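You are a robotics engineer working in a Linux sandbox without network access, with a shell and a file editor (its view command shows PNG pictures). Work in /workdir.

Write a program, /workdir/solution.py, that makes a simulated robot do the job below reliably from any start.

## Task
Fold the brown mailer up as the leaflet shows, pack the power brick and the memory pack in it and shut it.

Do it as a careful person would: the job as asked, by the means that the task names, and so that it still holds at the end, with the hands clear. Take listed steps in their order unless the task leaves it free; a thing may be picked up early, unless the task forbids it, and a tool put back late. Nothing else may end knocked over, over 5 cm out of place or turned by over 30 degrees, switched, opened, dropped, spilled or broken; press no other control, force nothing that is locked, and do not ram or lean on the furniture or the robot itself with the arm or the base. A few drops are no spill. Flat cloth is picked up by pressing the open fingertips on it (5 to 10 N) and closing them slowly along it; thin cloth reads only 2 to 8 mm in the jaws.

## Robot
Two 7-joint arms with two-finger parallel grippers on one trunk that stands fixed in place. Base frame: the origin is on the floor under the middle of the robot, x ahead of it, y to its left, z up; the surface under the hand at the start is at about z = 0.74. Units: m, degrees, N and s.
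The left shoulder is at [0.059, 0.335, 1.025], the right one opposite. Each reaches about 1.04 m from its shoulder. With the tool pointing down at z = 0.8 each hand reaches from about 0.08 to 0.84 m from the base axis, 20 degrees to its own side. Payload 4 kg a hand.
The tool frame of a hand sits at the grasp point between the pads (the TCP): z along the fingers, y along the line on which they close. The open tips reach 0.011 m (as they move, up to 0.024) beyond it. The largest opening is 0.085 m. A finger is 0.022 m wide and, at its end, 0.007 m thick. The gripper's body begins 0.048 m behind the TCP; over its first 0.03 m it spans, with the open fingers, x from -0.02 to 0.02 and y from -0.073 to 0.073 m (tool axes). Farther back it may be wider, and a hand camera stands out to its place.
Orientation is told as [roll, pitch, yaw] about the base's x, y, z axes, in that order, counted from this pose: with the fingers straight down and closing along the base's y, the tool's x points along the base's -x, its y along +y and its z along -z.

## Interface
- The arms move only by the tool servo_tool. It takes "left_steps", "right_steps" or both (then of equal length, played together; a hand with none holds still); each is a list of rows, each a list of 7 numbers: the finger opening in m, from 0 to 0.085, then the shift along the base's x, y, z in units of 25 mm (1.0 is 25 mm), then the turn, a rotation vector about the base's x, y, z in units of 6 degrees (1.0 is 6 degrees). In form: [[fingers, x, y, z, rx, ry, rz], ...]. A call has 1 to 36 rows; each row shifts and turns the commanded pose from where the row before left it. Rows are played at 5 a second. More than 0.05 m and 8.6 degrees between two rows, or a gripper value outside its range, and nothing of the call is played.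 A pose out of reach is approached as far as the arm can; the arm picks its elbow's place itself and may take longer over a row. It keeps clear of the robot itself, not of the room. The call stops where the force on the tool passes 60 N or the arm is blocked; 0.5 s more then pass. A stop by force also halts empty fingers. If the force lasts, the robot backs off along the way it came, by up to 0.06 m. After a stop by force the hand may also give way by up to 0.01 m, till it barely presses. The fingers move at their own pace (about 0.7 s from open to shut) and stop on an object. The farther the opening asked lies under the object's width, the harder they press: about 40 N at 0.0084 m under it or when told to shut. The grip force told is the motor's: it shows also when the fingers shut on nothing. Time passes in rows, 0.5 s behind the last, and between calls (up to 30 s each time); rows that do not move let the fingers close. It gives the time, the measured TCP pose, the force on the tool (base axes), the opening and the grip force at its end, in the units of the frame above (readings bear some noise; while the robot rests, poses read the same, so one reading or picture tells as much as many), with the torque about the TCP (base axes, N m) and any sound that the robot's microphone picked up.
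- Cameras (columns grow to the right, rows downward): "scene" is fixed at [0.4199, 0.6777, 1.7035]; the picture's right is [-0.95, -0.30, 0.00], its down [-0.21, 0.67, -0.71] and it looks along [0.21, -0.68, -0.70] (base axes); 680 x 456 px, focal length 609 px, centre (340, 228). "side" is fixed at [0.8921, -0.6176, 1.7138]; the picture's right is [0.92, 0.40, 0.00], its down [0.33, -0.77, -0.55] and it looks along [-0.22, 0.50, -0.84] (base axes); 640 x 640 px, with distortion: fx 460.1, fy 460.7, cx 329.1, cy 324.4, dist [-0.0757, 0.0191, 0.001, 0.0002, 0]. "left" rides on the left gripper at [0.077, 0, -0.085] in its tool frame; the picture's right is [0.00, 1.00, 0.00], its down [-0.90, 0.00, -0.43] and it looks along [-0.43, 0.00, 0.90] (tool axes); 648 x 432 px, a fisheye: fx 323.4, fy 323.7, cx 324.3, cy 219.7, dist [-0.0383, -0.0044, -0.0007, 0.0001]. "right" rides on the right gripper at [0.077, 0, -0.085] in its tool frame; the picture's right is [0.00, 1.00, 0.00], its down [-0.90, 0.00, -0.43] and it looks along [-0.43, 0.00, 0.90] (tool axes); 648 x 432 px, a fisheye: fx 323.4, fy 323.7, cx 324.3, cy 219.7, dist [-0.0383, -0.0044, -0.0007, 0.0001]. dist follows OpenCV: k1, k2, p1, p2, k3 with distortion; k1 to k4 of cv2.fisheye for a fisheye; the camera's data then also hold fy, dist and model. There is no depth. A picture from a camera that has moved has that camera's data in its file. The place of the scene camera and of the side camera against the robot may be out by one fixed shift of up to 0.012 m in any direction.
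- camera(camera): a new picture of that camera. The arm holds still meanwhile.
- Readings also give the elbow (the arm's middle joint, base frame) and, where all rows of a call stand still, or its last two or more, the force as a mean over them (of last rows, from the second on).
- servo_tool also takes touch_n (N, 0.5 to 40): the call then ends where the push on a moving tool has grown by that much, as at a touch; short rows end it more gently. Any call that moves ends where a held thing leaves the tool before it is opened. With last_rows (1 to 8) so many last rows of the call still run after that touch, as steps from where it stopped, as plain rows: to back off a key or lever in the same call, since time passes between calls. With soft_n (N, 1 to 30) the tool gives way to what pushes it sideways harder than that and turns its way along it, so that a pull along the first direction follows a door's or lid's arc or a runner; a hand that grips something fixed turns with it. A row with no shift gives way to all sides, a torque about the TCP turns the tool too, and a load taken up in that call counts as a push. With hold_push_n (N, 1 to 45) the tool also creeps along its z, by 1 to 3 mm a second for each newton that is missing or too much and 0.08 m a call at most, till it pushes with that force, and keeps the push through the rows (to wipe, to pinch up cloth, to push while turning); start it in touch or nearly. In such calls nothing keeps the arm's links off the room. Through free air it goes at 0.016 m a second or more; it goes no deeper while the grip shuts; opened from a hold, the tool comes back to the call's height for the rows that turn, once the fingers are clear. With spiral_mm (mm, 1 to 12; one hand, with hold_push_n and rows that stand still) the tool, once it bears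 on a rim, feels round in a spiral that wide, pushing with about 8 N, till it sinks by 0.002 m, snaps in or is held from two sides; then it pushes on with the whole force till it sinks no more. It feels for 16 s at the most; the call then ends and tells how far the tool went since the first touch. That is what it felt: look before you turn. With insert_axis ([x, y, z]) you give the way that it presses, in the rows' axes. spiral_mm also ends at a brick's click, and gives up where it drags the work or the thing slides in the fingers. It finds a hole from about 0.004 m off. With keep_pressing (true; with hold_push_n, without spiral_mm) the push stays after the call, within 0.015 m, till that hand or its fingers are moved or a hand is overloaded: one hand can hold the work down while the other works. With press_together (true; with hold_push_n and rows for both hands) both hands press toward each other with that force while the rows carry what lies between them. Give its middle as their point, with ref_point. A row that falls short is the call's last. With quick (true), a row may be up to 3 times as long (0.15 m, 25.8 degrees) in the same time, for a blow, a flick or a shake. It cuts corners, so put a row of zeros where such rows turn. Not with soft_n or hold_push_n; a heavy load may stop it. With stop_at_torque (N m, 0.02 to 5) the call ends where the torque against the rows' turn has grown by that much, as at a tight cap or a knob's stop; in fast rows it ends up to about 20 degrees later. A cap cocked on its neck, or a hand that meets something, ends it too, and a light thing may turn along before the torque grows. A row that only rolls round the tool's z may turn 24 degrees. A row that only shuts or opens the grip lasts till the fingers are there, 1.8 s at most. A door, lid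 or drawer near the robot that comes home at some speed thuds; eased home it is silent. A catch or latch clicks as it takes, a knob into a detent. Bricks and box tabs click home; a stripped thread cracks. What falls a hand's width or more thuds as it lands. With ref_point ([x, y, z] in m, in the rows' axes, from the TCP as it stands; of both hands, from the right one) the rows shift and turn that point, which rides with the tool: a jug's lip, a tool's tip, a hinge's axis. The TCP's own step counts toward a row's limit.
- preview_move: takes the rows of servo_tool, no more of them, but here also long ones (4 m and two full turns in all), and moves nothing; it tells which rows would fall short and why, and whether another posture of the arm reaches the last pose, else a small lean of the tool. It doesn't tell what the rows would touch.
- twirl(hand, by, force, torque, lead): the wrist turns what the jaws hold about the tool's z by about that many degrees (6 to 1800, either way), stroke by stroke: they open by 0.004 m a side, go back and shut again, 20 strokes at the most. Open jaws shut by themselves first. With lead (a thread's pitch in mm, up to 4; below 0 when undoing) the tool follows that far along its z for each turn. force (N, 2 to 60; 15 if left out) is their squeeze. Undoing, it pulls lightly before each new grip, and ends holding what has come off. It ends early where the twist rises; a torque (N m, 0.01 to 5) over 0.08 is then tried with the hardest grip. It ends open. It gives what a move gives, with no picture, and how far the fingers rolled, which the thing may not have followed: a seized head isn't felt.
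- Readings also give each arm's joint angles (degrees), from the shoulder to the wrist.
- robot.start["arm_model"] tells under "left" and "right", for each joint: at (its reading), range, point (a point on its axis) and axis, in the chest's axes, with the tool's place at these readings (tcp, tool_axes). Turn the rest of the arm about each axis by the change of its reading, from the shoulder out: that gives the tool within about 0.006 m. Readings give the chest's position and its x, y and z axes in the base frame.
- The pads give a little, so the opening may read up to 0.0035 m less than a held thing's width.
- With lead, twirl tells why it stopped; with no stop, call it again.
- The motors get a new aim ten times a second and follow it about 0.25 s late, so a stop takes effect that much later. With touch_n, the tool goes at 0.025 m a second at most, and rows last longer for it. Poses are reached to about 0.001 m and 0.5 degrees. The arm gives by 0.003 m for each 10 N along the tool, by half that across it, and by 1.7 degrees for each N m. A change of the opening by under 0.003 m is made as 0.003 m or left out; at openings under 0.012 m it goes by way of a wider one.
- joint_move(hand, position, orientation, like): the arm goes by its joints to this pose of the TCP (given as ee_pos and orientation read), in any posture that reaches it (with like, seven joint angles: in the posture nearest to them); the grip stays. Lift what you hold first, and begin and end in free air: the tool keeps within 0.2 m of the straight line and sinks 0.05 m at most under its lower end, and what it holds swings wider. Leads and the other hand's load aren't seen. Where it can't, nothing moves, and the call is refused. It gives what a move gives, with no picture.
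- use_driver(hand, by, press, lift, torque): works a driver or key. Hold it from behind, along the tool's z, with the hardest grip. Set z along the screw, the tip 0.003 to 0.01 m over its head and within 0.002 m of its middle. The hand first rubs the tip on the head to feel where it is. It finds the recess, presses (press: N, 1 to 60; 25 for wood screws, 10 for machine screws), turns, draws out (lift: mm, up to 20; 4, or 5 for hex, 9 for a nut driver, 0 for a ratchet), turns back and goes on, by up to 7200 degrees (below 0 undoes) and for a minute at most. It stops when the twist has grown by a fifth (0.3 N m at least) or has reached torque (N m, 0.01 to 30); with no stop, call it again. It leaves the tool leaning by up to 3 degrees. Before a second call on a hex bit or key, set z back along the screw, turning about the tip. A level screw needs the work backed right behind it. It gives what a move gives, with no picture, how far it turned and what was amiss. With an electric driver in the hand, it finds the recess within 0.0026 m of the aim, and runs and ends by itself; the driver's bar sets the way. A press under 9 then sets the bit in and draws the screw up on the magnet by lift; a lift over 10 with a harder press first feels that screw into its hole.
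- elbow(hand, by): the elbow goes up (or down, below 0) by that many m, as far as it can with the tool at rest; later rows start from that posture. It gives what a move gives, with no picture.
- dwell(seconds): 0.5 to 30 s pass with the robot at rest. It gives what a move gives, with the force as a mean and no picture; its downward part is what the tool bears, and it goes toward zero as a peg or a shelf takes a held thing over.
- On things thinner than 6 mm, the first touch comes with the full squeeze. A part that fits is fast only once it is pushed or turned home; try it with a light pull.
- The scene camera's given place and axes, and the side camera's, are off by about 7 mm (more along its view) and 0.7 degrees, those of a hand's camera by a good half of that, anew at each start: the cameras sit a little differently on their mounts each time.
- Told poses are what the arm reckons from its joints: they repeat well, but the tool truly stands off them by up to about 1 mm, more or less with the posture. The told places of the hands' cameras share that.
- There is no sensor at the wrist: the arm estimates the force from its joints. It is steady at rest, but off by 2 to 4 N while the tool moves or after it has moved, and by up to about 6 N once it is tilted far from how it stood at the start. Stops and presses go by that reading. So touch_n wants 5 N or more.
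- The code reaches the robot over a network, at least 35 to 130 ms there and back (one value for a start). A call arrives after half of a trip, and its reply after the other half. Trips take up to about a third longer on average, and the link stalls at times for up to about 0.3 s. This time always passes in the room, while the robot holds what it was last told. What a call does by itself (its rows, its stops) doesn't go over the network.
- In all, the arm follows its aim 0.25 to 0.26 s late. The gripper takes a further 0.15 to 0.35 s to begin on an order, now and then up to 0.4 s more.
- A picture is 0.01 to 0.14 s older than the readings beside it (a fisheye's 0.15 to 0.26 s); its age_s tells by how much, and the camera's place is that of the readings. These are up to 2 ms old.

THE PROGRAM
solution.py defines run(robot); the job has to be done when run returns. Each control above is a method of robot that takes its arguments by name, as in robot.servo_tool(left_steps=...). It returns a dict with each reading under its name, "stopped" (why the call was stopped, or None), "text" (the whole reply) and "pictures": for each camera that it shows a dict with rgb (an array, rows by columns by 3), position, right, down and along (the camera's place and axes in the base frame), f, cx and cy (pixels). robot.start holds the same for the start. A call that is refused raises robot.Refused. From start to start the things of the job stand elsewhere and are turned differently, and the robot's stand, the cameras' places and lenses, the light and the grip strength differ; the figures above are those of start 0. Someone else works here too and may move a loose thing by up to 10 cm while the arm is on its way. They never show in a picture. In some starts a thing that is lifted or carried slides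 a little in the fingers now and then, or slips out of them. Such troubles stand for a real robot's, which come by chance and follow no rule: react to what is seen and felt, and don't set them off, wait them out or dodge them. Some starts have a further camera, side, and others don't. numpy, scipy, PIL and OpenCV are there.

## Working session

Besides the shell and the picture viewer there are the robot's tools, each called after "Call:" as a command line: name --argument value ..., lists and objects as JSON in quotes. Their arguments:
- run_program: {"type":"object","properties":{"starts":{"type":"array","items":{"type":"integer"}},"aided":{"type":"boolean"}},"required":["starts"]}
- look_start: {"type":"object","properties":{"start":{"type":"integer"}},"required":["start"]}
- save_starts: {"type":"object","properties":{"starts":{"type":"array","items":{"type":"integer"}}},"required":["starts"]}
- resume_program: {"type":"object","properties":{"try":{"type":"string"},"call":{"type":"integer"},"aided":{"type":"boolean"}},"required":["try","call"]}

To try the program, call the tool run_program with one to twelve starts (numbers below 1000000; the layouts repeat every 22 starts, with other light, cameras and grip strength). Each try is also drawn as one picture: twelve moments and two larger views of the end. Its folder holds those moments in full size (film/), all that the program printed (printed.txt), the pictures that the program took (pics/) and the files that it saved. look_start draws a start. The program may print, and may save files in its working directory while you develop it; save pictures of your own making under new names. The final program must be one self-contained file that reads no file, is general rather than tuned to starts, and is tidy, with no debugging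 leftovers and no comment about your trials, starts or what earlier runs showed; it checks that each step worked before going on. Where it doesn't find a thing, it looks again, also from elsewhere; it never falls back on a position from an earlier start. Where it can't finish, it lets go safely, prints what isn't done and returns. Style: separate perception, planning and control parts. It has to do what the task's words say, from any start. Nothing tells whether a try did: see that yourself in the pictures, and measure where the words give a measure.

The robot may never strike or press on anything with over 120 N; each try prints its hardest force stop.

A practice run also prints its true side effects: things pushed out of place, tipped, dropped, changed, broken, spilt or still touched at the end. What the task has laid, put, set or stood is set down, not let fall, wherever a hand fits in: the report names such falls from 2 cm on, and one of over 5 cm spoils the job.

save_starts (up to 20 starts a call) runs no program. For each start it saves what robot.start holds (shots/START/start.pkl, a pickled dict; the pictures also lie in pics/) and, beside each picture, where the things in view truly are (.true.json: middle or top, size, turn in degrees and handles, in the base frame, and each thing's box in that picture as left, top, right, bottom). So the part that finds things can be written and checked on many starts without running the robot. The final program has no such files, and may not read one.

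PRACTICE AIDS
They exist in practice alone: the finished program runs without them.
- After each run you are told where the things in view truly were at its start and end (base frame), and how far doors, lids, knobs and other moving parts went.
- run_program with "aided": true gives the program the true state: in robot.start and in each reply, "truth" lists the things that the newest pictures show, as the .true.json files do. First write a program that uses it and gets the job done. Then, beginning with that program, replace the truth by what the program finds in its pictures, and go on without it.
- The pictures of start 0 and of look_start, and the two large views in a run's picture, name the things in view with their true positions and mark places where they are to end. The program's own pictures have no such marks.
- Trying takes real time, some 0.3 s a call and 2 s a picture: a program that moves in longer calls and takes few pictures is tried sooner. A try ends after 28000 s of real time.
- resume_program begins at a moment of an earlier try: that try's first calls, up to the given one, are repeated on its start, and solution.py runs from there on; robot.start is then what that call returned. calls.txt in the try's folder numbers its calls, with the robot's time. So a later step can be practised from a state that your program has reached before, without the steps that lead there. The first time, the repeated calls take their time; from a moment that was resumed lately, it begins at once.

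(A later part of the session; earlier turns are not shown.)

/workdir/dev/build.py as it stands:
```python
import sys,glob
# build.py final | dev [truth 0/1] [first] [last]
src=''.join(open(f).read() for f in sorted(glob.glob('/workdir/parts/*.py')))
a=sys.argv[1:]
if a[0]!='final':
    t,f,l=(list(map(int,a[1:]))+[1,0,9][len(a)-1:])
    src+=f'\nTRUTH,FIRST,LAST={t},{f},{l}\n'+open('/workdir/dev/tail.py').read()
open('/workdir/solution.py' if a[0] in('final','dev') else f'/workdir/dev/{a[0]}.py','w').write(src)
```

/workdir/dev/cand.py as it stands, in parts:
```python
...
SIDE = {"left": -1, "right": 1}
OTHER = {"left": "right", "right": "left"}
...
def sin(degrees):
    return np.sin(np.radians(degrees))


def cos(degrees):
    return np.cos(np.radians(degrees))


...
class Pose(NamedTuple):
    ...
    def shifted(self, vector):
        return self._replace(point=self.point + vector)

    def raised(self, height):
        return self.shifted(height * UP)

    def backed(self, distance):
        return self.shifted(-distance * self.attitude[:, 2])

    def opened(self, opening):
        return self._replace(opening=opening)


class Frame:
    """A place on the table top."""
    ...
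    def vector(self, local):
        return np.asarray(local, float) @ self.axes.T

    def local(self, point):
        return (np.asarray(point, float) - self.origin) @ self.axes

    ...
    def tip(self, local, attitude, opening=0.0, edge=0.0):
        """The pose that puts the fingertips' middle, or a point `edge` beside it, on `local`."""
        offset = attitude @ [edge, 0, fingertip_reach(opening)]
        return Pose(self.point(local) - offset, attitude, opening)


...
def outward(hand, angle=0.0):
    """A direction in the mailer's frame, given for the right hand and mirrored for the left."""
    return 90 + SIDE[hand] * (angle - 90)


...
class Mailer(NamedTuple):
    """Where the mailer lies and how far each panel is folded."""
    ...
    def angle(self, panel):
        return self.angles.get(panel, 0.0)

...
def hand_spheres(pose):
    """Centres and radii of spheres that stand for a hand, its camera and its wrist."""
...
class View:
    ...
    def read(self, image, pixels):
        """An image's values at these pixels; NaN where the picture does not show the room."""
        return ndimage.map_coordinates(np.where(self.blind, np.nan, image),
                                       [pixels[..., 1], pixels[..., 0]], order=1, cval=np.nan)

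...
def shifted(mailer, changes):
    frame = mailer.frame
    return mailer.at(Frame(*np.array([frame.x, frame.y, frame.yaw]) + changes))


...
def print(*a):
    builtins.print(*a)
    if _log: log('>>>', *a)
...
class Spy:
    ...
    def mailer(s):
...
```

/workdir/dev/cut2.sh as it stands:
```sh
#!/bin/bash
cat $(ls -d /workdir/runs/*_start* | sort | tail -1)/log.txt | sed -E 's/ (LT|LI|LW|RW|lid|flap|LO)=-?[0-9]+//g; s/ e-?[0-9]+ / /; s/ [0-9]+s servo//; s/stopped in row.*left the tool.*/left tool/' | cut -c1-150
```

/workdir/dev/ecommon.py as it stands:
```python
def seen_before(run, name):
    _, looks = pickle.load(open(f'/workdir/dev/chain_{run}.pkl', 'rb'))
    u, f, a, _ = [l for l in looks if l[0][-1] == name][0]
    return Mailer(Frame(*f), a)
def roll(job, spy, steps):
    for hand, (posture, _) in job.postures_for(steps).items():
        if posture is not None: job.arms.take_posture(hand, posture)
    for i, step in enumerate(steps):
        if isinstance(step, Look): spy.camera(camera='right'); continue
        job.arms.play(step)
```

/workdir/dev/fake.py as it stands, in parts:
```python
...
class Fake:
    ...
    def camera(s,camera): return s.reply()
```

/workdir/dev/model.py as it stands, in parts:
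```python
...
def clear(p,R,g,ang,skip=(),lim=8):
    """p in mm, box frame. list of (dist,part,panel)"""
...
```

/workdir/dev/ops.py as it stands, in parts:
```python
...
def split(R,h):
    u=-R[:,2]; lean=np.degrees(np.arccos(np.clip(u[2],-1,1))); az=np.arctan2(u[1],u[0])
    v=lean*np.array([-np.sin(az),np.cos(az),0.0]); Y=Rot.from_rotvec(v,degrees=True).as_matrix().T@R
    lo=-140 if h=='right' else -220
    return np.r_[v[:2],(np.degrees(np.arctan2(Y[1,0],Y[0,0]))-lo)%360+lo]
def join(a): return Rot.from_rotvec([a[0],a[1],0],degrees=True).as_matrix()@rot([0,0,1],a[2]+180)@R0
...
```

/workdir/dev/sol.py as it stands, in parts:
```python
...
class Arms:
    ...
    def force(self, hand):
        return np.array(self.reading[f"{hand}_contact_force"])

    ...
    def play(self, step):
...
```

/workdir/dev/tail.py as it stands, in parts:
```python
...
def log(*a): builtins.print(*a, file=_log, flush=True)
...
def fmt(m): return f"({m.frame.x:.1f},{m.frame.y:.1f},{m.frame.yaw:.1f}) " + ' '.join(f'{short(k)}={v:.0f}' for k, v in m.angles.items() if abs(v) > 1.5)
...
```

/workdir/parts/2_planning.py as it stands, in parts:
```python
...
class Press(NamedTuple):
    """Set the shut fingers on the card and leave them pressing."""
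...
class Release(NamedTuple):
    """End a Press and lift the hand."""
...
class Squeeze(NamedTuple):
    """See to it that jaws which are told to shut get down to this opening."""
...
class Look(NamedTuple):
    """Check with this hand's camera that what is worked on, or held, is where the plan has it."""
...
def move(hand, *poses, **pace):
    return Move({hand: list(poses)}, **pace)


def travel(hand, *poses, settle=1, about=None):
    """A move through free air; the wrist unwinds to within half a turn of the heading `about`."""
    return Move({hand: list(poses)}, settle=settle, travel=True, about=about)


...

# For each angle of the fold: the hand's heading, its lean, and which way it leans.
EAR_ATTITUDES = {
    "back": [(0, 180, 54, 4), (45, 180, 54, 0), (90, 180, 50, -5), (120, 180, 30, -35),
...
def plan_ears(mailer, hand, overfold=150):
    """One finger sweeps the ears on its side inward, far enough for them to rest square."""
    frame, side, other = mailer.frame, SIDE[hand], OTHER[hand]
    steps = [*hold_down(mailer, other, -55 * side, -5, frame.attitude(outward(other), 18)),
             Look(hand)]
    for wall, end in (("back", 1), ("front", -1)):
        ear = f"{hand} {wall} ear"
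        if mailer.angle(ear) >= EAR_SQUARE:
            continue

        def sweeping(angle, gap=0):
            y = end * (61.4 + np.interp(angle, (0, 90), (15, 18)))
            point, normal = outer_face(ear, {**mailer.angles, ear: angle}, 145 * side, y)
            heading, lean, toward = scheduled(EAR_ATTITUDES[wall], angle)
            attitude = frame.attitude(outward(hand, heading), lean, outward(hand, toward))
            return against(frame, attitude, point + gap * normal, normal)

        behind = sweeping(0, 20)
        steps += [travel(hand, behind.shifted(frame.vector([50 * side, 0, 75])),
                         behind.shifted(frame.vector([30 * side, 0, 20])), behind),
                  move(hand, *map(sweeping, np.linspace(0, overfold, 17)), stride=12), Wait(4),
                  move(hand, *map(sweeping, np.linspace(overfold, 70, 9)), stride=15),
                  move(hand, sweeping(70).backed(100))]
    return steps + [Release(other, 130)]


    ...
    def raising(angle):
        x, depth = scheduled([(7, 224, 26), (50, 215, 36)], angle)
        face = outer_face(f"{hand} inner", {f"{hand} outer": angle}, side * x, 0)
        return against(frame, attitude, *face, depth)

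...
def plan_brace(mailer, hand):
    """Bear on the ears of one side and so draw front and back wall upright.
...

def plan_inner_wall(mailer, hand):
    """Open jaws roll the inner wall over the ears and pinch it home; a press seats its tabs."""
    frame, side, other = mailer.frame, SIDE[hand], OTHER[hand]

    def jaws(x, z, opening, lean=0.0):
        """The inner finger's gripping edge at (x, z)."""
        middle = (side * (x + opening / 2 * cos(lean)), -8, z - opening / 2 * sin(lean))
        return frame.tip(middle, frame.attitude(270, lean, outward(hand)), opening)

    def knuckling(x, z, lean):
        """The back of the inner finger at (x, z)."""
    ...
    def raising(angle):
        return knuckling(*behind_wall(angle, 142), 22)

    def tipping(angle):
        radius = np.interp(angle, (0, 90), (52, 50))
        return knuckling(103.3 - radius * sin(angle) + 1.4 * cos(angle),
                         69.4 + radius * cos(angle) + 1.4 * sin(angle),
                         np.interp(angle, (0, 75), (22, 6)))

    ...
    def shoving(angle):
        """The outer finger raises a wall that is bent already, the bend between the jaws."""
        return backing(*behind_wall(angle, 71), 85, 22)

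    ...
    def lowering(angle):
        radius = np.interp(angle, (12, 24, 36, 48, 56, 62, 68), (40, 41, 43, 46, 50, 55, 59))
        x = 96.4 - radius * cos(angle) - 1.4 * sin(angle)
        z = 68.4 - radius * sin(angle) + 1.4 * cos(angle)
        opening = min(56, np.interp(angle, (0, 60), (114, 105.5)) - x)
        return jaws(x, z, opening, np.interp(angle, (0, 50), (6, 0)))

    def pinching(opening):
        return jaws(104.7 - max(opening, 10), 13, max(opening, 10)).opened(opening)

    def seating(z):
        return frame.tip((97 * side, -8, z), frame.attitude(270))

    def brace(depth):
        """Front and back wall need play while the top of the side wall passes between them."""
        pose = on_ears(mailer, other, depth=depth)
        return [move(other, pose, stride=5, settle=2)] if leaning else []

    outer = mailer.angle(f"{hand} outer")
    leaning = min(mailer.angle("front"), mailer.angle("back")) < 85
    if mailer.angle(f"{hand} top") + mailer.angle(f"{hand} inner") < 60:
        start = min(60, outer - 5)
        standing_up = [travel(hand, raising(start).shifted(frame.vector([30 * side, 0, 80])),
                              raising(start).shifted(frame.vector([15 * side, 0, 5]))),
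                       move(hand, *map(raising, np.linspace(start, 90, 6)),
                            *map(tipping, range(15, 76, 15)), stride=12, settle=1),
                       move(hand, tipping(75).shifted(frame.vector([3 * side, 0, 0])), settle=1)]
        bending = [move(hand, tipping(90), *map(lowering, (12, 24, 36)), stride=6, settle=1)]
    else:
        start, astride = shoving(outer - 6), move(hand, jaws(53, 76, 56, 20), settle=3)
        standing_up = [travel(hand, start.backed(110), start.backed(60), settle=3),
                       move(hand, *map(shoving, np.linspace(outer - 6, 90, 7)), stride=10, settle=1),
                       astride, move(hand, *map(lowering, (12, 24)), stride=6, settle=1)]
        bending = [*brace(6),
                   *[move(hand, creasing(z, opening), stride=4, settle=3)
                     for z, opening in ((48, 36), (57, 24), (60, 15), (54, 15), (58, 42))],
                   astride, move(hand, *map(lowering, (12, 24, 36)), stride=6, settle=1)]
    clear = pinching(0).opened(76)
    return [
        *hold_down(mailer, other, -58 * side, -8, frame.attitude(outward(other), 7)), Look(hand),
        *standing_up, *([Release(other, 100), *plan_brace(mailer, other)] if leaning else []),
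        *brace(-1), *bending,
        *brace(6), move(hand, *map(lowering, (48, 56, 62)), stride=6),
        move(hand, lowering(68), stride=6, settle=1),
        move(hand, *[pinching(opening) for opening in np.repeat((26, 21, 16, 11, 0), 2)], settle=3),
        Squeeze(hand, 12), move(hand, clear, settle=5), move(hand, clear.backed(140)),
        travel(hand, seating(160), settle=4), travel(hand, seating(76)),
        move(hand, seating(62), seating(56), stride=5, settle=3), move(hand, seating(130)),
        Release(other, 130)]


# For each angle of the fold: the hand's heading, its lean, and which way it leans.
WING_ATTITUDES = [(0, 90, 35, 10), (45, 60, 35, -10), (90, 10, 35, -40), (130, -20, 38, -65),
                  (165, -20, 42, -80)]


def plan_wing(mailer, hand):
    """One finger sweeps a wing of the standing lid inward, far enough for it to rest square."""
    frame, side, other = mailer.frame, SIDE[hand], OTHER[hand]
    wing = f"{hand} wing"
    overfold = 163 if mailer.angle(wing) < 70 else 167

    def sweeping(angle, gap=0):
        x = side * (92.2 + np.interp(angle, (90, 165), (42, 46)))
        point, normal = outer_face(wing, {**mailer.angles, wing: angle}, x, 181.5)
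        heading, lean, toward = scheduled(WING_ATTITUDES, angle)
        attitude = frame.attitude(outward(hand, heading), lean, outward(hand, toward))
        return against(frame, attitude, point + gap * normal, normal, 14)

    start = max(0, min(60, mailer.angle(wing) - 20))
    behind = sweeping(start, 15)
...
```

```bash
cd /workdir && cp -r parts dev/parts_unfinished_117 && cp parts_bak_106/*.py parts/ && python - <<'E'
p='/workdir/parts/2_planning.py'
s=open(p).read()
old_head='''    frame, side, other = mailer.frame, SIDE[hand], OTHER[hand]

    def jaws(x, z, opening, lean=0.0):
        """The inner finger's gripping edge at (x, z)."""
        middle = (side * (x + opening / 2 * cos(lean)), -8, z - opening / 2 * sin(lean))
'''
new_head='''    frame, side, other = mailer.frame, SIDE[hand], OTHER[hand]
    bent = mailer.angle(f"{hand} top") + mailer.angle(f"{hand} inner") >= 60
    y = -28 if bent else -8

    def jaws(x, z, opening, lean=0.0):
        """The inner finger's gripping edge at (x, z)."""
        middle = (side * (x + opening / 2 * cos(lean)), y, z - opening / 2 * sin(lean))
'''
assert old_head in s; s=s.replace(old_head,new_head)
s=s.replace("return frame.tip((97 * side, -8, z), frame.attitude(270))","return frame.tip((97 * side, y, z), frame.attitude(270))")
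a=s.index('    if mailer.angle(f"{hand} top") + mailer.angle(f"{hand} inner") < 60:')
b=s.index('# For each angle of the fold: the hand\'s heading, its lean, and which way it leans.\nWING_ATT')
new='''    clear = pinching(0).opened(76)
    letting_go = [move(hand, clear, settle=5), move(hand, clear.backed(140))]
    if bent:
        start = outer - 6
        rolling = [*(plan_brace(mailer, other) if leaning else [*holding, Look(hand)]), *brace(3),
                   travel(hand, shoving(start).backed(110), shoving(start).backed(60), settle=3),
                   move(hand, *map(shoving, np.linspace(start, 90, 7)), stride=10, settle=1),
                   move(hand, jaws(53, 76, 56, 20), settle=3),
                   move(hand, *map(lowering, (12, 24, 36)), stride=6, settle=1)]
        ending = [Release(other, 130), *plan_top_press(mailer, hand),
                  move(hand, pinching(14), settle=4), *letting_go]
    else:
        start = min(60, outer - 5)
        rolling = [*holding, Look(hand),
                   travel(hand, raising(start).shifted(frame.vector([30 * side, 0, 80])),
                          raising(start).shifted(frame.vector([15 * side, 0, 5]))),
                   move(hand, *map(raising, np.linspace(start, 90, 6)),
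                        *map(tipping, range(15, 76, 15)), stride=12, settle=1),
                   move(hand, tipping(75).shifted(frame.vector([3 * side, 0, 0])), settle=1),
                   *([Release(other, 100), *plan_brace(mailer, other)] if leaning else []),
                   *brace(-1),
                   move(hand, tipping(90), *map(lowering, (12, 24, 36)), stride=6, settle=1)]
        ending = [*letting_go, travel(hand, seating(160), settle=4), travel(hand, seating(76)),
                  move(hand, seating(62), seating(56), stride=5, settle=3),
                  move(hand, seating(130))]
    return [
        *rolling, *brace(6), move(hand, *map(lowering, (48, 56, 62)), stride=6),
        move(hand, lowering(68), stride=6, settle=1),
        move(hand, *[pinching(opening) for opening in np.repeat((26, 21, 16, 11, 0), 2)], settle=3),
        Squeeze(hand, 12), *ending, Release(other, 130)]


'''
s=s[:a]+new+s[b:]
s=s.replace('''def plan_inner_wall(mailer, hand):
    """Open jaws roll the inner wall over the ears and pinch it home; a press seats its tabs."""
''','''def plan_top_press(mailer, hand, lean=45):
    """The other hand reaches across the box and bears on the top of the wall that is pinched."""
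    frame, side = mailer.frame, SIDE[hand]
    attitude = frame.attitude(270, lean, outward(OTHER[hand], -8))
    pose = frame.tip(((97.5 + 7 * cos(lean)) * side, 26, 73 + 7 * sin(lean)), attitude)
    away = pose.shifted(frame.vector([-130 * side, -15, 50]))
    return [travel(OTHER[hand], away, settle=3), travel(OTHER[hand], pose.raised(12)),
            Press(OTHER[hand], pose)]


def plan_inner_wall(mailer, hand):
    """Open jaws roll the inner wall over the ears and pinch it home; a press seats its tabs.

    A wall that has sprung out once would do so again, so it is seated while it is still pinched.
    """
''')
open(p,'w').write(s)
E
python dev/build.py cand && cat > /tmp/clear.py <<'E'
import sys; sys.path.insert(0,'/workdir/dev')
import importlib.util
spec=importlib.util.spec_from_file_location('c','/workdir/dev/cand.py'); c=importlib.util.module_from_spec(spec); spec.loader.exec_module(c)
import numpy as np
for hand in c.HANDS:
    m=c.Mailer(c.Frame(551,59,-89),{'front':79,'back':74,f'{hand} outer':50,f'{hand} top':56,f'{hand} inner':48})
    steps=c.plan_inner_wall(m,hand)
    other=c.OTHER[hand]
    press=[s for s in steps if isinstance(s,c.Press)][-1].pose
    pinch=[s for s in steps if isinstance(s,c.Move) and hand in s.paths and len(s.paths[hand])==10][0].paths[hand][-1]
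    for op in (9,76):
        A=c.hand_spheres(press); B=c.hand_spheres(pinch.opened(op))
        d=np.linalg.norm(A[:,None,:3]-B[None,:,:3],axis=2)-A[:,None,3]-B[None,:,3]
        i,j=np.unravel_index(d.argmin(),d.shape); L=m.frame.local(A[:,:3])
        print(hand,op,round(d.min(),1),i,j,'max y',round((L[:,1]+A[:,3]).max(),1),'min z',np.sort(L[:,2]-A[:,3])[:4].round(1))
E
python /tmp/clear.py
```

```text
left 9 -5.2 12 1 max y 52.3 min z [73.6 75.  78.5 79.9]
left 76 -5.2 12 1 max y 52.3 min z [73.6 75.  78.5 79.9]
right 9 -5.2 20 1 max y 52.3 min z [73.6 75.  78.5 79.9]
right 76 -5.2 20 1 max y 52.3 min z [73.6 75.  78.5 79.9]
```

```bash
cd /workdir && sed -i 's/def plan_top_press(mailer, hand, lean=45)/def plan_top_press(mailer, hand, lean=50)/; s/\* side, 26, 73 + 7 \* sin(lean))/* side, 35, 73 + 7 * sin(lean))/' parts/2_planning.py && python dev/build.py cand && python /tmp/clear.py && cat dev/ecommon.py > dev/e166g.py && cat >> dev/e166g.py <<'E'
def run(robot):
    spy, job = setup2(robot, '106_start166')
    job.mailer = seen_before('106_start166', '370_right')
    log('true', fmt(true_mailer(spy))); log('seen', fmt(job.mailer))
    roll(job, spy, plan_inner_wall(job.mailer, 'right'))
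    log('end', fmt(true_mailer(spy)))
E
bash dev/exp.sh 1 < dev/e166g.py
```

```text
left 9 4.3 12 1 max y 60.2 min z [73.5 75.  77.8 78.8]
left 76 4.3 12 1 max y 60.2 min z [73.5 75.  77.8 78.8]
right 9 4.3 20 1 max y 60.2 min z [73.5 75.  77.8 78.8]
right 76 4.3 20 1 max y 60.2 min z [73.5 75.  77.8 78.8]
```

Call:
resume_program --try "106_start166" --call 279 --aided true

```text
start 166: the program ran to its end; ended at 781 s after 50 calls; force stops 0; side effects: none; picture: runs/118_start166/film.png
truly, at the start (base frame, m): brown mailer middle [0.523, 0.04, 0.741], turned -88.0 degrees; power brick middle [0.686, 0.352, 0.752], turned -131.0 degrees; brown mailer inside top [0.527, 0.04, 0.743], turned -88.0 degrees; memory pack middle [0.709, -0.197, 0.749], turned -4.0 degrees; brown mailer left inner wall middle [0.517, 0.251, 0.741], turned to 0.0 degrees (shut 90.0, open 0.0); brown mailer left wall top middle [0.518, 0.215, 0.741], turned to 0.0 degrees (shut 90.0, open 0.0); brown mailer left outer wall middle [0.519, 0.177, 0.741], turned to 0.0 degrees (shut 90.0, open 0.0); brown mailer left front ear middle [0.425, 0.164, 0.741], turned to -0.0 degrees (shut 90.0, open 0.0); brown mailer right inner wall middle [0.53, -0.172, 0.741], turned to 0.0 degrees (shut 90.0, open 0.0); brown mailer right wall top middle [0.529, -0.135, 0.741], turned to 0.0 degrees (shut 90.0, open 0.0); brown mailer left back ear middle [0.614, 0.17, 0.741], turned to 0.0 degrees (shut 90.0, open 0.0); brown mailer right outer wall middle [0.528, -0.098, 0.741], turned to 0.0 degrees (shut 90.0, open 0.0); brown mailer right front ear middle [0.433, -0.091, 0.741], turned to -0.0 degrees (shut 90.0, open 0.0); brown mailer right back ear middle [0.621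, -0.085, 0.741], turned to 0.0 degrees (shut 90.0, open 0.0); brown mailer front wall middle [0.428, 0.037, 0.741], turned to 0.0 degrees (shut 90.0, open 0.0); brown mailer left lid wing middle [0.71, 0.163, 0.741], turned to 0.0 degrees (shut 90.0, open 0.0)
truly, at the end (base frame, m): brown mailer middle [0.579, 0.049, 0.741], turned -102.0 degrees; power brick middle [0.724, 0.42, 0.752], turned 52.0 degrees; brown mailer inside top [0.582, 0.048, 0.743], turned -102.0 degrees; memory pack middle [0.723, -0.308, 0.749], turned 137.0 degrees; brown mailer tuck flap middle [0.664, 0.031, 0.958], turned to 1.0 degrees (shut 90.0, open 0.0); brown mailer right lid wing middle [0.63, -0.082, 0.869], turned to 0.1 degrees (shut 90.0, open 0.0); brown mailer right wall top middle [0.559, -0.049, 0.811], turned to 73.0 degrees (shut 90.0, open 0.0); brown mailer lid middle [0.654, 0.034, 0.869], turned to -0.6 degrees (shut 90.0, open 0.0); brown mailer right front ear middle [0.521, -0.042, 0.777], turned to 89.5 degrees (shut 90.0, open 0.0); brown mailer right inner wall middle [0.559, -0.046, 0.778], turned to 106.1 degrees (shut 90.0, open 0.0); brown mailer right outer wall middle [0.558, -0.052, 0.776], turned to 89.8 degrees (shut 90.0, open 0.0); brown mailer right back ear middle [0.596, -0.057, 0.777], turned to 89.5 degrees (shut 90.0, open 0.0); brown mailer front wall middle [0.514, 0.062, 0.775], turned to 83.4 degrees (shut 90.0, open 0.0); brown mailer back wall middle [0.643, 0.036, 0.775], turned to 83.4 degrees (shut 90.0, open 0.0); brown mailer left lid wing middle [0.678, 0.148, 0.869], turned to -1.3 degrees (shut 90.0, open 0.0); brown mailer left back ear middle [0.636, 0.142, 0.777], turned to 84.1 degrees (shut 90.0, open 0.0)
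truly, parts that move: brown mailer left inner wall turns from 90 (shut) to 0 (open) degrees: 0 at the start, 0 to 1.1 on the way, 1 at the end; brown mailer left wall top turns from 90 (shut) to 0 (open) degrees: 0 at the start, 0 to 1.1 on the way, 1 at the end; brown mailer left outer wall turns from 90 (shut) to 0 (open) degrees: 0 at the start, 0 to 35.2 on the way, 35.2 at the end; brown mailer left front ear turns from 90 (shut) to 0 (open) degrees: -0 at the start, -0 to 87.9 on the way, 83.5 at the end; brown mailer right inner wall turns from 90 (shut) to 0 (open) degrees: 0 at the start, 0 to 112.1 on the way, 106.1 at the end; brown mailer right wall top turns from 90 (shut) to 0 (open) degrees: 0 at the start, 0 to 74.2 on the way, 73 at the end; brown mailer left back ear turns from 90 (shut) to 0 (open) degrees: 0 at the start, 0 to 87.3 on the way, 84.1 at the end; brown mailer right outer wall turns from 90 (shut) to 0 (open) degrees: 0 at the start, 0 to 90 on the way, 89.8 at the end
```

```bash
cd /workdir && bash dev/cut2.sh | sed -E 's/ (LFE|LBE)=-?[0-9]+//g' | head -80
```

```text
true (551.0,59.3,-89.0) RFE=85 RO=51 RT=42 RI=61 front=78 back=76
seen (549.9,59.0,-89.2) front=79 back=74 RFE=85 RBE=85 RO=50 RT=56 RI=48
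[4] L18(-100,1,122) f[0,0,1] g82 | (551.3,59.4,-89.4) front=79 back=76 RFE=85 RBE=86 RO=51 RT=42 RI=61
[5] L5(-101,-0,83) f[1,0,2] g82 | 
[6] L6(-100,2,65) f[1,0,10] g84 | front=87 back=82
[7] L2(-100,2,65) f[0,0,8] g78 | front=88 back=84 RFE=86
[8] L2(-100,1,64) f[0,-1,11] g68 | front=90 back=88 RFE=87
[9] L2(-100,-1,64) f[0,-1,13] g59 | back=90
[10] L2(-100,-1,64) f[0,-1,14] g54 | front=91 RBE=87
[11] L2(-99,-2,64) f[0,0,5] g46 | (551.6,59.4,-89.3) back=83 RBE=86
   ! left tool
[12] L2(-100,-2,63) f[1,-2,18] g47 | RFE=88
[13] 709s dwell | (551.7,59.7,-89.5) back=84 tilt1
[14] L4(-101,-2,76) f[0,1,0] g49 | (551.4,59.7,-89.7) front=79 back=76 RFE=85
   ! left tool
[15] L1(-100,-3,81) f[1,1,1] g49 | 
[16] L5(-100,-4,82) f[1,1,2] g85 | 
[17] L6(-100,-1,65) f[2,1,10] g88 | front=87 back=82
[18] L2(-100,-2,64) f[0,0,8] g88 | 
[19] L2(-99,-2,63) f[1,1,8] g80 | front=90 back=84 RFE=87
[20] L2(-99,-5,63) f[-1,1,5] g72 | (553.6,59.9,-89.8) front=89 back=82 RFE=86
   ! left tool
[21] L2(-99,-7,60) f[0,-2,10] g74 | front=91 back=87 RFE=88
[22] L2(-99,-10,57) f[1,-1,8] g70 | (556.6,60.4,-90.3) back=88
[23] L2(-99,-13,58) f[0,0,6] g62 | (558.6,59.9,-90.8) back=86
   ! left tool
[24] L2(-99,-13,57) f[1,-1,7] g63 | front=92 back=87
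[25] L4(-100,-12,63) f[-1,-1,5] g61 | front=86 back=80 RFE=85
[26] R36(134,-31,103) f[2,2,1] g85 | (559.0,60.0,-91.0) front=85 back=79 RO=50
[27] R4(134,-31,103) f[2,2,1] g85 | 
[28] R14(68,-35,68) f[2,1,1] g85 | (558.8,60.1,-90.6) RFE=89 RBE=89 RO=86
[29] R4(82,-34,67) f[0,2,0] g56 | (558.6,60.0,-90.8) RBE=88 RO=85
[30] R8(87,-34,44) f[0,0,3] g48 | back=80 RBE=89 RO=86 RT=38 RI=92
[31] L3(-99,-11,63) f[1,0,8] g63 | front=87 RT=42 RI=89
[32] R6(89,-35,21) f[-1,0,2] g36 | (558.6,59.8,-90.9) back=83 RO=88 RT=60 RI=94
[33] R3(91,-34,14) f[0,1,2] g32 | front=88 RFE=90 RO=89 RT=63 RI=97
[34] R13(100,-36,13) f[-2,2,3] g10 | (559.6,58.2,-90.2) RBE=90 RO=90 RT=68 RI=112
[35] L3(-101,-9,79) f[0,0,1] g62 | (557.8,58.4,-89.5)
[36] L4(-101,-9,189) f[1,0,0] g62 | (557.7,58.6,-89.4)
[37] L36(-46,7,141) f[0,1,1] g0 | (557.3,58.8,-89.1)
[38] L17(-27,13,127) f[2,2,1] g0 | (557.4,58.6,-89.3)
[39] L5(100,28,90) f[-1,2,1] g0 | (557.7,57.6,-89.4)
[40] L6(100,28,76) f[-2,2,9] g0 | (557.8,57.3,-89.5)
[41] L5(101,29,75) f[-3,0,24] g0 | RT=69 RI=111
[42] L3(100,29,75) f[-3,0,26] g0 | (557.8,57.1,-89.6) RT=70 RI=110
[43] R5(100,-37,13) f[3,0,2] g15 | (580.1,50.0,-102.0) front=83 RT=74 RI=106
[44] R6(100,-37,23) f[0,-1,1] g76 | (578.6,49.1,-101.5) RT=73
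[45] R4(99,-37,162) f[1,1,2] g76 | 
[46] L3(88,23,78) f[1,2,0] g0 | 
[47] L4(88,23,189) f[0,2,0] g0 | 
end (578.6,49.1,-101.5) front=83 back=83 RFE=90 RBE=90 RO=90 RT=73 RI=106
```

```bash
cd /workdir && cp parts_bak_106/*.py parts/ && cat dev/ecommon.py > dev/e166h.py && cat >> dev/e166h.py <<'E'
def run(robot):
    spy, job = setup2(robot, '106_start166')
    m = seen_before('106_start166', '322_right'); A = job.arms
    log('true', fmt(true_mailer(spy)))
    A.aims['right'] = p = A.aims['right'].opened(0); A.aims['left'] = A.aims['left'].opened(62.4)
    def go(*poses, **k):
        A.play(move('right', *poses, **k)); snap(spy, 'side', 'left')
    go(p, settle=1)
    go(p.raised(-4), settle=2)
    go(p.raised(-9), settle=2)
    go(p.raised(-10).opened(13), settle=3)
    go(p.raised(-10).opened(18), settle=3)
    go(p.raised(-3).opened(76), settle=5)
    go(p.opened(76).backed(140))
    log('end', fmt(true_mailer(spy)))
E
bash dev/exp.sh 1 < dev/e166h.py
```

```text
(no output)
```

Call:
resume_program --try "106_start166" --call 266 --aided true

```text
start 166: the program ran to its end; ended at 671 s after 27 calls; force stops 0; side effects: mailer left front ear is still touched; mailer left back ear is still touched; picture: runs/119_start166/film.png
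truly, at the start (base frame, m): brown mailer middle [0.523, 0.04, 0.741], turned -88.0 degrees; power brick middle [0.686, 0.352, 0.752], turned -131.0 degrees; brown mailer inside top [0.527, 0.04, 0.743], turned -88.0 degrees; memory pack middle [0.709, -0.197, 0.749], turned -4.0 degrees; brown mailer left inner wall middle [0.517, 0.251, 0.741], turned to 0.0 degrees (shut 90.0, open 0.0); brown mailer left wall top middle [0.518, 0.215, 0.741], turned to 0.0 degrees (shut 90.0, open 0.0); brown mailer left outer wall middle [0.519, 0.177, 0.741], turned to 0.0 degrees (shut 90.0, open 0.0); brown mailer left front ear middle [0.425, 0.164, 0.741], turned to -0.0 degrees (shut 90.0, open 0.0); brown mailer right inner wall middle [0.53, -0.172, 0.741], turned to 0.0 degrees (shut 90.0, open 0.0); brown mailer right wall top middle [0.529, -0.135, 0.741], turned to 0.0 degrees (shut 90.0, open 0.0); brown mailer left back ear middle [0.614, 0.17, 0.741], turned to 0.0 degrees (shut 90.0, open 0.0); brown mailer right outer wall middle [0.528, -0.098, 0.741], turned to 0.0 degrees (shut 90.0, open 0.0); brown mailer right front ear middle [0.433, -0.091, 0.741], turned to -0.0 degrees (shut 90.0, open 0.0); brown mailer right back ear middle [0.621, -0.085, 0.741], turned to 0.0 degrees (shut 90.0, open 0.0); brown mailer front wall middle [0.428, 0.037, 0.741], turned to 0.0 degrees (shut 90.0, open 0.0); brown mailer left lid wing middle [0.71, 0.163, 0.741], turned to 0.0 degrees (shut 90.0, open 0.0)
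truly, at the end (base frame, m): brown mailer middle [0.551, 0.059, 0.742], turned -90.0 degrees; power brick middle [0.724, 0.42, 0.752], turned 52.0 degrees; brown mailer inside top [0.555, 0.059, 0.743], turned -90.0 degrees; memory pack middle [0.723, -0.308, 0.749], turned 137.0 degrees; brown mailer left front ear middle [0.516, 0.161, 0.775], turned to 84.3 degrees (shut 90.0, open 0.0); brown mailer left back ear middle [0.588, 0.161, 0.777], turned to 85.8 degrees (shut 90.0, open 0.0); brown mailer left outer wall middle [0.55, 0.19, 0.761], turned to 35.0 degrees (shut 90.0, open 0.0); brown mailer left wall top middle [0.55, 0.221, 0.783], turned to 1.1 degrees (shut 90.0, open 0.0); brown mailer left inner wall middle [0.55, 0.25, 0.805], turned to 1.1 degrees (shut 90.0, open 0.0); brown mailer left lid wing middle [0.628, 0.177, 0.869], turned to -0.5 degrees (shut 90.0, open 0.0); brown mailer right lid wing middle [0.63, -0.058, 0.869], turned to 0.1 degrees (shut 90.0, open 0.0); brown mailer right inner wall middle [0.552, -0.054, 0.813], turned to 66.0 degrees (shut 90.0, open 0.0); brown mailer front wall middle [0.489, 0.059, 0.775], turned to 89.2 degrees (shut 90.0, open 0.0); brown mailer right wall top middle [0.552, -0.086, 0.799], turned to 42.2 degrees (shut 90.0, open 0.0); brown mailer back wall middle [0.617, 0.059, 0.775], turned to 83.1 degrees (shut 90.0, open 0.0); brown mailer lid middle [0.629, 0.06, 0.868], turned to -1.1 degrees (shut 90.0, open 0.0)
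truly, parts that move: brown mailer left inner wall turns from 90 (shut) to 0 (open) degrees: 0 at the start, 0 to 1.3 on the way, 1.1 at the end; brown mailer left wall top turns from 90 (shut) to 0 (open) degrees: 0 at the start, 0 to 1.2 on the way, 1.1 at the end; brown mailer left outer wall turns from 90 (shut) to 0 (open) degrees: 0 at the start, 0 to 43.8 on the way, 35 at the end; brown mailer left front ear turns from 90 (shut) to 0 (open) degrees: -0 at the start, -0 to 85.9 on the way, 84.3 at the end; brown mailer right inner wall turns from 90 (shut) to 0 (open) degrees: 0 at the start, 0 to 110.9 on the way, 66 at the end; brown mailer right wall top turns from 90 (shut) to 0 (open) degrees: 0 at the start, 0 to 74.9 on the way, 42.2 at the end; brown mailer left back ear turns from 90 (shut) to 0 (open) degrees: 0 at the start, 0 to 87.2 on the way, 85.8 at the end; brown mailer right outer wall turns from 90 (shut) to 0 (open) degrees: 0 at the start, 0 to 90.3 on the way, 87.7 at the end
```

```bash
cd /workdir && bash dev/cut2.sh | sed -E 's/ (LFE|LBE)=-?[0-9]+//g' | head -80
```

```text
true (551.2,59.4,-89.5) front=89 back=83 RFE=90 RBE=90 RO=90 RT=69 RI=111
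[4] R2(100,-9,13) f[-2,1,2] g9 | (551.2,59.4,-89.5) front=89 back=83 RFE=90 RBE=90 RO=90 RT=69 RI=111
   SNAP (551.1,59.4,-89.5) front=89 back=83 RFE=90 RBE=90 RO=90 RT=69 RI=111
[7] R3(100,-9,13) f[0,-1,9] g9 | (551.1,59.4,-89.5)
   SNAP (551.1,59.4,-89.5) front=89 back=83 RFE=90 RBE=90 RO=90 RT=69 RI=111
[10] R3(100,-9,13) f[3,-4,17] g9 | 
   SNAP (551.1,59.4,-89.5) front=89 back=83 RFE=90 RBE=90 RO=90 RT=69 RI=111
[13] R4(99,-9,4) f[-1,1,2] g14 | RI=108
   SNAP (551.1,59.4,-89.5) front=89 back=83 RFE=90 RBE=90 RO=90 RT=69 RI=108
[16] R4(100,-9,3) f[1,0,0] g18 | RI=107
   SNAP (551.1,59.4,-89.5) front=89 back=83 RFE=90 RBE=90 RO=90 RT=69 RI=107
[19] R6(100,-9,21) f[0,0,1] g77 | (550.8,59.1,-89.5) RFE=89 RBE=89 RO=88 RT=58 RI=89
   SNAP (550.8,59.1,-89.5) front=89 back=83 RFE=89 RBE=89 RO=88 RT=58 RI=89
[22] R4(100,-8,164) f[1,-2,1] g77 | (550.6,58.9,-89.8) RT=42 RI=66
   SNAP (550.6,58.9,-89.8) front=89 back=83 RFE=89 RBE=89 RO=88 RT=42 RI=66
end (550.6,58.9,-89.8) front=89 back=83 RFE=89 RBE=89 RO=88 RT=42 RI=66
```

```bash
cd /workdir && cat dev/ecommon.py > dev/e166i.py && cat >> dev/e166i.py <<'E'
def run(robot):
    spy, job = setup2(robot, '106_start166')
    m = seen_before('106_start166', '322_right'); A = job.arms; frame = m.frame
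    log('true', fmt(true_mailer(spy)))
    A.aims['right'] = p = A.aims['right'].opened(0); A.aims['left'] = A.aims['left'].opened(62.4)
    def go(*poses, **k):
        A.play(move('right', *poses, **k)); spy.camera(camera='left'); log('      ', ' '.join(w for w in fmt(spy.mailer()).split() if w[0] in '(Rfb'))
    def at(opening, z, lean, y=8):
        return frame.tip((104.7 - max(opening, 10) / 2, y, z), frame.attitude(270, lean), max(opening, 10)).opened(opening)
    go(at(22, 13, 0, -8), settle=3)
    go(at(22, 26, 25), stride=6, turn=4, settle=2)
    z = 26; idle = A.force('right')[2]
    while z > 9 and A.force('right')[2] < idle + 4:
        z -= 2; go(at(22, z, 25), settle=2)
    log('contact', z); spy.camera(camera='side'); spy.camera(camera='scene')
    z -= 7
    go(at(22, z, 25), settle=2)
    go(*[at(o, z, 25) for o in np.repeat((16, 11, 0), 2)], settle=3)
    go(at(14, z, 25), settle=3)
    go(at(14, z - 4, 25), settle=3)
    go(at(14, z + 14, 25), stride=6, settle=1)
    go(at(14, z + 14, 25).opened(60), settle=4)
    go(at(14, z + 14, 25).opened(60).backed(130))
    log('end', fmt(true_mailer(spy)))
E
bash dev/exp.sh 1 < dev/e166i.py
```

```text
(no output)
```

Call:
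resume_program --try "106_start166" --call 266 --aided true

```text
start 166: the program ran to its end; ended at 680 s after 34 calls; force stops 0; side effects: mailer left front ear is still touched; mailer left back ear is still touched; picture: runs/120_start166/film.png
truly, at the start (base frame, m): brown mailer middle [0.523, 0.04, 0.741], turned -88.0 degrees; power brick middle [0.686, 0.352, 0.752], turned -131.0 degrees; brown mailer inside top [0.527, 0.04, 0.743], turned -88.0 degrees; memory pack middle [0.709, -0.197, 0.749], turned -4.0 degrees; brown mailer left inner wall middle [0.517, 0.251, 0.741], turned to 0.0 degrees (shut 90.0, open 0.0); brown mailer left wall top middle [0.518, 0.215, 0.741], turned to 0.0 degrees (shut 90.0, open 0.0); brown mailer left outer wall middle [0.519, 0.177, 0.741], turned to 0.0 degrees (shut 90.0, open 0.0); brown mailer left front ear middle [0.425, 0.164, 0.741], turned to -0.0 degrees (shut 90.0, open 0.0); brown mailer right inner wall middle [0.53, -0.172, 0.741], turned to 0.0 degrees (shut 90.0, open 0.0); brown mailer right wall top middle [0.529, -0.135, 0.741], turned to 0.0 degrees (shut 90.0, open 0.0); brown mailer left back ear middle [0.614, 0.17, 0.741], turned to 0.0 degrees (shut 90.0, open 0.0); brown mailer right outer wall middle [0.528, -0.098, 0.741], turned to 0.0 degrees (shut 90.0, open 0.0); brown mailer right front ear middle [0.433, -0.091, 0.741], turned to -0.0 degrees (shut 90.0, open 0.0); brown mailer right back ear middle [0.621, -0.085, 0.741], turned to 0.0 degrees (shut 90.0, open 0.0); brown mailer front wall middle [0.428, 0.037, 0.741], turned to 0.0 degrees (shut 90.0, open 0.0); brown mailer left lid wing middle [0.71, 0.163, 0.741], turned to 0.0 degrees (shut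 90.0, open 0.0)
truly, at the end (base frame, m): brown mailer middle [0.552, 0.058, 0.742], turned -89.0 degrees; power brick middle [0.724, 0.42, 0.752], turned 52.0 degrees; brown mailer inside top [0.556, 0.058, 0.743], turned -89.0 degrees; memory pack middle [0.723, -0.308, 0.749], turned 137.0 degrees; brown mailer left front ear middle [0.516, 0.161, 0.775], turned to 84.0 degrees (shut 90.0, open 0.0); brown mailer left back ear middle [0.589, 0.161, 0.777], turned to 85.4 degrees (shut 90.0, open 0.0); brown mailer left outer wall middle [0.55, 0.19, 0.761], turned to 35.0 degrees (shut 90.0, open 0.0); brown mailer left wall top middle [0.55, 0.22, 0.783], turned to 1.1 degrees (shut 90.0, open 0.0); brown mailer left inner wall middle [0.549, 0.25, 0.805], turned to 1.1 degrees (shut 90.0, open 0.0); brown mailer left lid wing middle [0.629, 0.177, 0.869], turned to -0.5 degrees (shut 90.0, open 0.0); brown mailer right inner wall middle [0.554, -0.055, 0.814], turned to 65.6 degrees (shut 90.0, open 0.0); brown mailer front wall middle [0.49, 0.058, 0.775], turned to 89.1 degrees (shut 90.0, open 0.0); brown mailer back wall middle [0.618, 0.059, 0.776], turned to 83.1 degrees (shut 90.0, open 0.0); brown mailer right wall top middle [0.554, -0.087, 0.799], turned to 42.2 degrees (shut 90.0, open 0.0); brown mailer right front ear middle [0.519, -0.044, 0.775], turned to 86.3 degrees (shut 90.0, open 0.0); brown mailer lid middle [0.63, 0.06, 0.868], turned to -1.1 degrees (shut 90.0, open 0.0)
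truly, parts that move: brown mailer left inner wall turns from 90 (shut) to 0 (open) degrees: 0 at the start, 0 to 1.2 on the way, 1.1 at the end; brown mailer left wall top turns from 90 (shut) to 0 (open) degrees: 0 at the start, 0 to 1.1 on the way, 1.1 at the end; brown mailer left outer wall turns from 90 (shut) to 0 (open) degrees: 0 at the start, 0 to 35 on the way, 35 at the end; brown mailer left front ear turns from 90 (shut) to 0 (open) degrees: -0 at the start, -0 to 84.8 on the way, 84 at the end; brown mailer right inner wall turns from 90 (shut) to 0 (open) degrees: 0 at the start, 0 to 111.1 on the way, 65.6 at the end; brown mailer right wall top turns from 90 (shut) to 0 (open) degrees: 0 at the start, 0 to 69.3 on the way, 42.2 at the end; brown mailer left back ear turns from 90 (shut) to 0 (open) degrees: 0 at the start, 0 to 86.9 on the way, 85.4 at the end; brown mailer right outer wall turns from 90 (shut) to 0 (open) degrees: 0 at the start, 0 to 90.4 on the way, 87.9 at the end
```

```bash
cd /workdir && bash dev/cut2.sh | sed -E 's/ (LFE|LBE)=-?[0-9]+//g' | head -80
```

```text
true (551.1,59.4,-89.5) front=89 RFE=90 RBE=90 RO=90 RT=69 RI=111 back=83
[4] R4(95,-11,13) f[0,-2,0] g22 | (551.6,59.7,-89.2) front=89 RFE=90 RBE=89 RO=89 RT=66 RI=102 back=83
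       (551.6,59.7,-89.2) front=89 RFE=90 RBE=89 RO=89 RT=66 RI=102 back=83
[6] R9(94,4,26) f[1,0,0] g22 | (552.6,59.4,-88.6) RT=63 RI=103
       (552.6,59.4,-88.6) front=89 RFE=90 RBE=89 RO=89 RT=63 RI=103 back=83
[8] R3(94,4,24) f[2,0,1] g22 | (552.3,59.4,-88.6) RT=64 RI=102
       (552.3,59.4,-88.6) front=89 RFE=90 RBE=89 RO=89 RT=64 RI=102 back=83
[10] R3(95,4,22) f[1,-2,3] g22 | RT=65 RI=103
       (552.3,59.4,-88.6) front=89 RFE=90 RBE=89 RO=89 RT=65 RI=103 back=83
[12] R3(95,4,20) f[0,0,3] g22 | 
       (552.3,59.4,-88.6) front=89 RFE=90 RBE=89 RO=89 RT=65 RI=103 back=83
[14] R3(95,4,18) f[1,1,4] g22 | 
       (552.3,59.4,-88.6) front=89 RFE=90 RBE=89 RO=89 RT=65 RI=103 back=83
contact 18
[18] R3(95,4,13) f[2,1,7] g22 | RBE=90 RO=90 RT=68 RI=102
       (552.3,59.4,-88.6) front=89 RFE=90 RBE=90 RO=90 RT=68 RI=102 back=83
[20] R9(100,4,12) f[-2,-4,8] g9 | (552.1,59.0,-88.9) RT=69 RI=111
       (552.3,59.0,-89.2) front=89 RFE=90 RBE=90 RO=90 RT=69 RI=111 back=83
[22] R4(99,3,12) f[-1,-4,5] g14 | (552.8,59.0,-88.9) RI=108
       (552.8,59.0,-88.9) front=89 RFE=90 RBE=90 RO=90 RT=69 RI=108 back=83
[24] R4(99,3,11) f[1,-5,12] g14 | 
       (552.8,59.0,-88.9) front=89 RFE=90 RBE=90 RO=90 RT=69 RI=108 back=83
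[26] R4(98,4,25) f[0,2,0] g14 | (552.8,58.6,-88.8) RT=67 RI=109 tilt1
       (552.8,58.6,-88.8) front=89 RFE=90 RBE=90 RO=90 RT=67 RI=109 back=83
[28] R5(98,1,30) f[0,1,1] g61 | RFE=89 RBE=89 RO=88 RT=58 RI=90
       (552.8,58.6,-88.8) front=89 RFE=89 RBE=89 RO=88 RT=58 RI=90 back=83
[30] R4(98,-52,148) f[0,-1,2] g61 | (552.3,58.4,-89.4) RFE=86 RT=42 RI=66
       (552.3,58.4,-89.4) front=89 back=83 RFE=86 RBE=89 RO=88 RT=42 RI=66
end (552.3,58.4,-89.4) front=89 back=83 RFE=86 RBE=89 RO=88 RT=42 RI=66
```

```bash
cd /workdir && cat dev/ecommon.py > dev/e166i.py && cat >> dev/e166i.py <<'E'
def run(robot):
    spy, job = setup2(robot, '106_start166')
    m = seen_before('106_start166', '322_right'); A = job.arms; frame = m.frame
    log('true', fmt(true_mailer(spy)))
    A.aims['right'] = p = A.aims['right'].opened(0); A.aims['left'] = A.aims['left'].opened(62.4)
    def go(*poses, **k):
        A.play(move('right', *poses, **k)); spy.camera(camera='left'); log('      ', ' '.join(w for w in fmt(spy.mailer()).split() if w[0] in '(Rfb'))
    def at(opening, z, lean, y=12):
        return frame.tip((104.7 - max(opening, 10) / 2, y, z), frame.attitude(270, lean), max(opening, 10)).opened(opening)
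    L = 30
    go(at(22, 13, 0, -8), settle=3)
    go(at(22, 32, L), stride=6, turn=4, settle=2)
    go(at(16, 32, L), settle=3)
    for z in (24, 18, 10, 2): go(at(16, z, L), stride=5, settle=2)
    spy.camera(camera='side'); spy.camera(camera='scene'); spy.camera(camera='right')
    for _ in range(3):
        go(at(0, z, L), settle=4)
        go(at(13, z, L), settle=4)
        if A.clicks: break
    go(at(14, 30, L), stride=6, settle=1)
    go(at(14, 30, L).opened(60), settle=4)
    go(at(14, 30, L).opened(60).backed(130))
    log('end', fmt(true_mailer(spy)))
E
bash dev/exp.sh 1 < dev/e166i.py
```

```text
(no output)
```

Call:
resume_program --try "106_start166" --call 266 --aided true

```text
start 166: the program ran to its end; ended at 679 s after 33 calls; force stops 0; side effects: mailer left front ear is still touched; mailer left back ear is still touched; picture: runs/121_start166/film.png
truly, at the start (base frame, m): brown mailer middle [0.523, 0.04, 0.741], turned -88.0 degrees; power brick middle [0.686, 0.352, 0.752], turned -131.0 degrees; brown mailer inside top [0.527, 0.04, 0.743], turned -88.0 degrees; memory pack middle [0.709, -0.197, 0.749], turned -4.0 degrees; brown mailer left inner wall middle [0.517, 0.251, 0.741], turned to 0.0 degrees (shut 90.0, open 0.0); brown mailer left wall top middle [0.518, 0.215, 0.741], turned to 0.0 degrees (shut 90.0, open 0.0); brown mailer left outer wall middle [0.519, 0.177, 0.741], turned to 0.0 degrees (shut 90.0, open 0.0); brown mailer left front ear middle [0.425, 0.164, 0.741], turned to -0.0 degrees (shut 90.0, open 0.0); brown mailer right inner wall middle [0.53, -0.172, 0.741], turned to 0.0 degrees (shut 90.0, open 0.0); brown mailer right wall top middle [0.529, -0.135, 0.741], turned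 to 0.0 degrees (shut 90.0, open 0.0); brown mailer left back ear middle [0.614, 0.17, 0.741], turned to 0.0 degrees (shut 90.0, open 0.0); brown mailer right outer wall middle [0.528, -0.098, 0.741], turned to 0.0 degrees (shut 90.0, open 0.0); brown mailer right front ear middle [0.433, -0.091, 0.741], turned to -0.0 degrees (shut 90.0, open 0.0); brown mailer right back ear middle [0.621, -0.085, 0.741], turned to 0.0 degrees (shut 90.0, open 0.0); brown mailer front wall middle [0.428, 0.037, 0.741], turned to 0.0 degrees (shut 90.0, open 0.0); brown mailer left lid wing middle [0.71, 0.163, 0.741], turned to 0.0 degrees (shut 90.0, open 0.0)
truly, at the end (base frame, m): brown mailer middle [0.551, 0.059, 0.742], turned -89.0 degrees; power brick middle [0.724, 0.42, 0.752], turned 52.0 degrees; brown mailer inside top [0.555, 0.059, 0.743], turned -89.0 degrees; memory pack middle [0.723, -0.308, 0.749], turned 137.0 degrees; brown mailer left front ear middle [0.516, 0.161, 0.774], turned to 84.4 degrees (shut 90.0, open 0.0); brown mailer left back ear middle [0.586, 0.161, 0.776], turned to 86.0 degrees (shut 90.0, open 0.0); brown mailer left outer wall middle [0.55, 0.19, 0.761], turned to 35.0 degrees (shut 90.0, open 0.0); brown mailer left wall top middle [0.549, 0.221, 0.783], turned to 1.1 degrees (shut 90.0, open 0.0); brown mailer left lid wing middle [0.621, 0.177, 0.87], turned to -0.5 degrees (shut 90.0, open 0.0); brown mailer left inner wall middle [0.549, 0.25, 0.805], turned to 1.1 degrees (shut 90.0, open 0.0); brown mailer right wall top middle [0.553, -0.041, 0.81], turned to 80.9 degrees (shut 90.0, open 0.0); brown mailer front wall middle [0.49, 0.058, 0.775], turned to 89.3 degrees (shut 90.0, open 0.0); brown mailer back wall middle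 [0.615, 0.06, 0.776], turned to 86.1 degrees (shut 90.0, open 0.0); brown mailer lid middle [0.623, 0.06, 0.869], turned to -1.1 degrees (shut 90.0, open 0.0); brown mailer right front ear middle [0.519, -0.042, 0.775], turned to 89.5 degrees (shut 90.0, open 0.0); brown mailer right inner wall middle [0.553, -0.037, 0.777], turned to 98.5 degrees (shut 90.0, open 0.0)
truly, parts that move: brown mailer left inner wall turns from 90 (shut) to 0 (open) degrees: 0 at the start, 0 to 1.2 on the way, 1.1 at the end; brown mailer left wall top turns from 90 (shut) to 0 (open) degrees: 0 at the start, 0 to 1.1 on the way, 1.1 at the end; brown mailer left outer wall turns from 90 (shut) to 0 (open) degrees: 0 at the start, 0 to 35 on the way, 35 at the end; brown mailer left front ear turns from 90 (shut) to 0 (open) degrees: -0 at the start, -0 to 84.8 on the way, 84.4 at the end; brown mailer right inner wall turns from 90 (shut) to 0 (open) degrees: 0 at the start, 0 to 110.8 on the way, 98.5 at the end; brown mailer right wall top turns from 90 (shut) to 0 (open) degrees: 0 at the start, 0 to 80.9 on the way, 80.9 at the end; brown mailer left back ear turns from 90 (shut) to 0 (open) degrees: 0 at the start, 0 to 86.7 on the way, 86 at the end; brown mailer right outer wall turns from 90 (shut) to 0 (open) degrees: 0 at the start, 0 to 90 on the way, 89.6 at the end
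```

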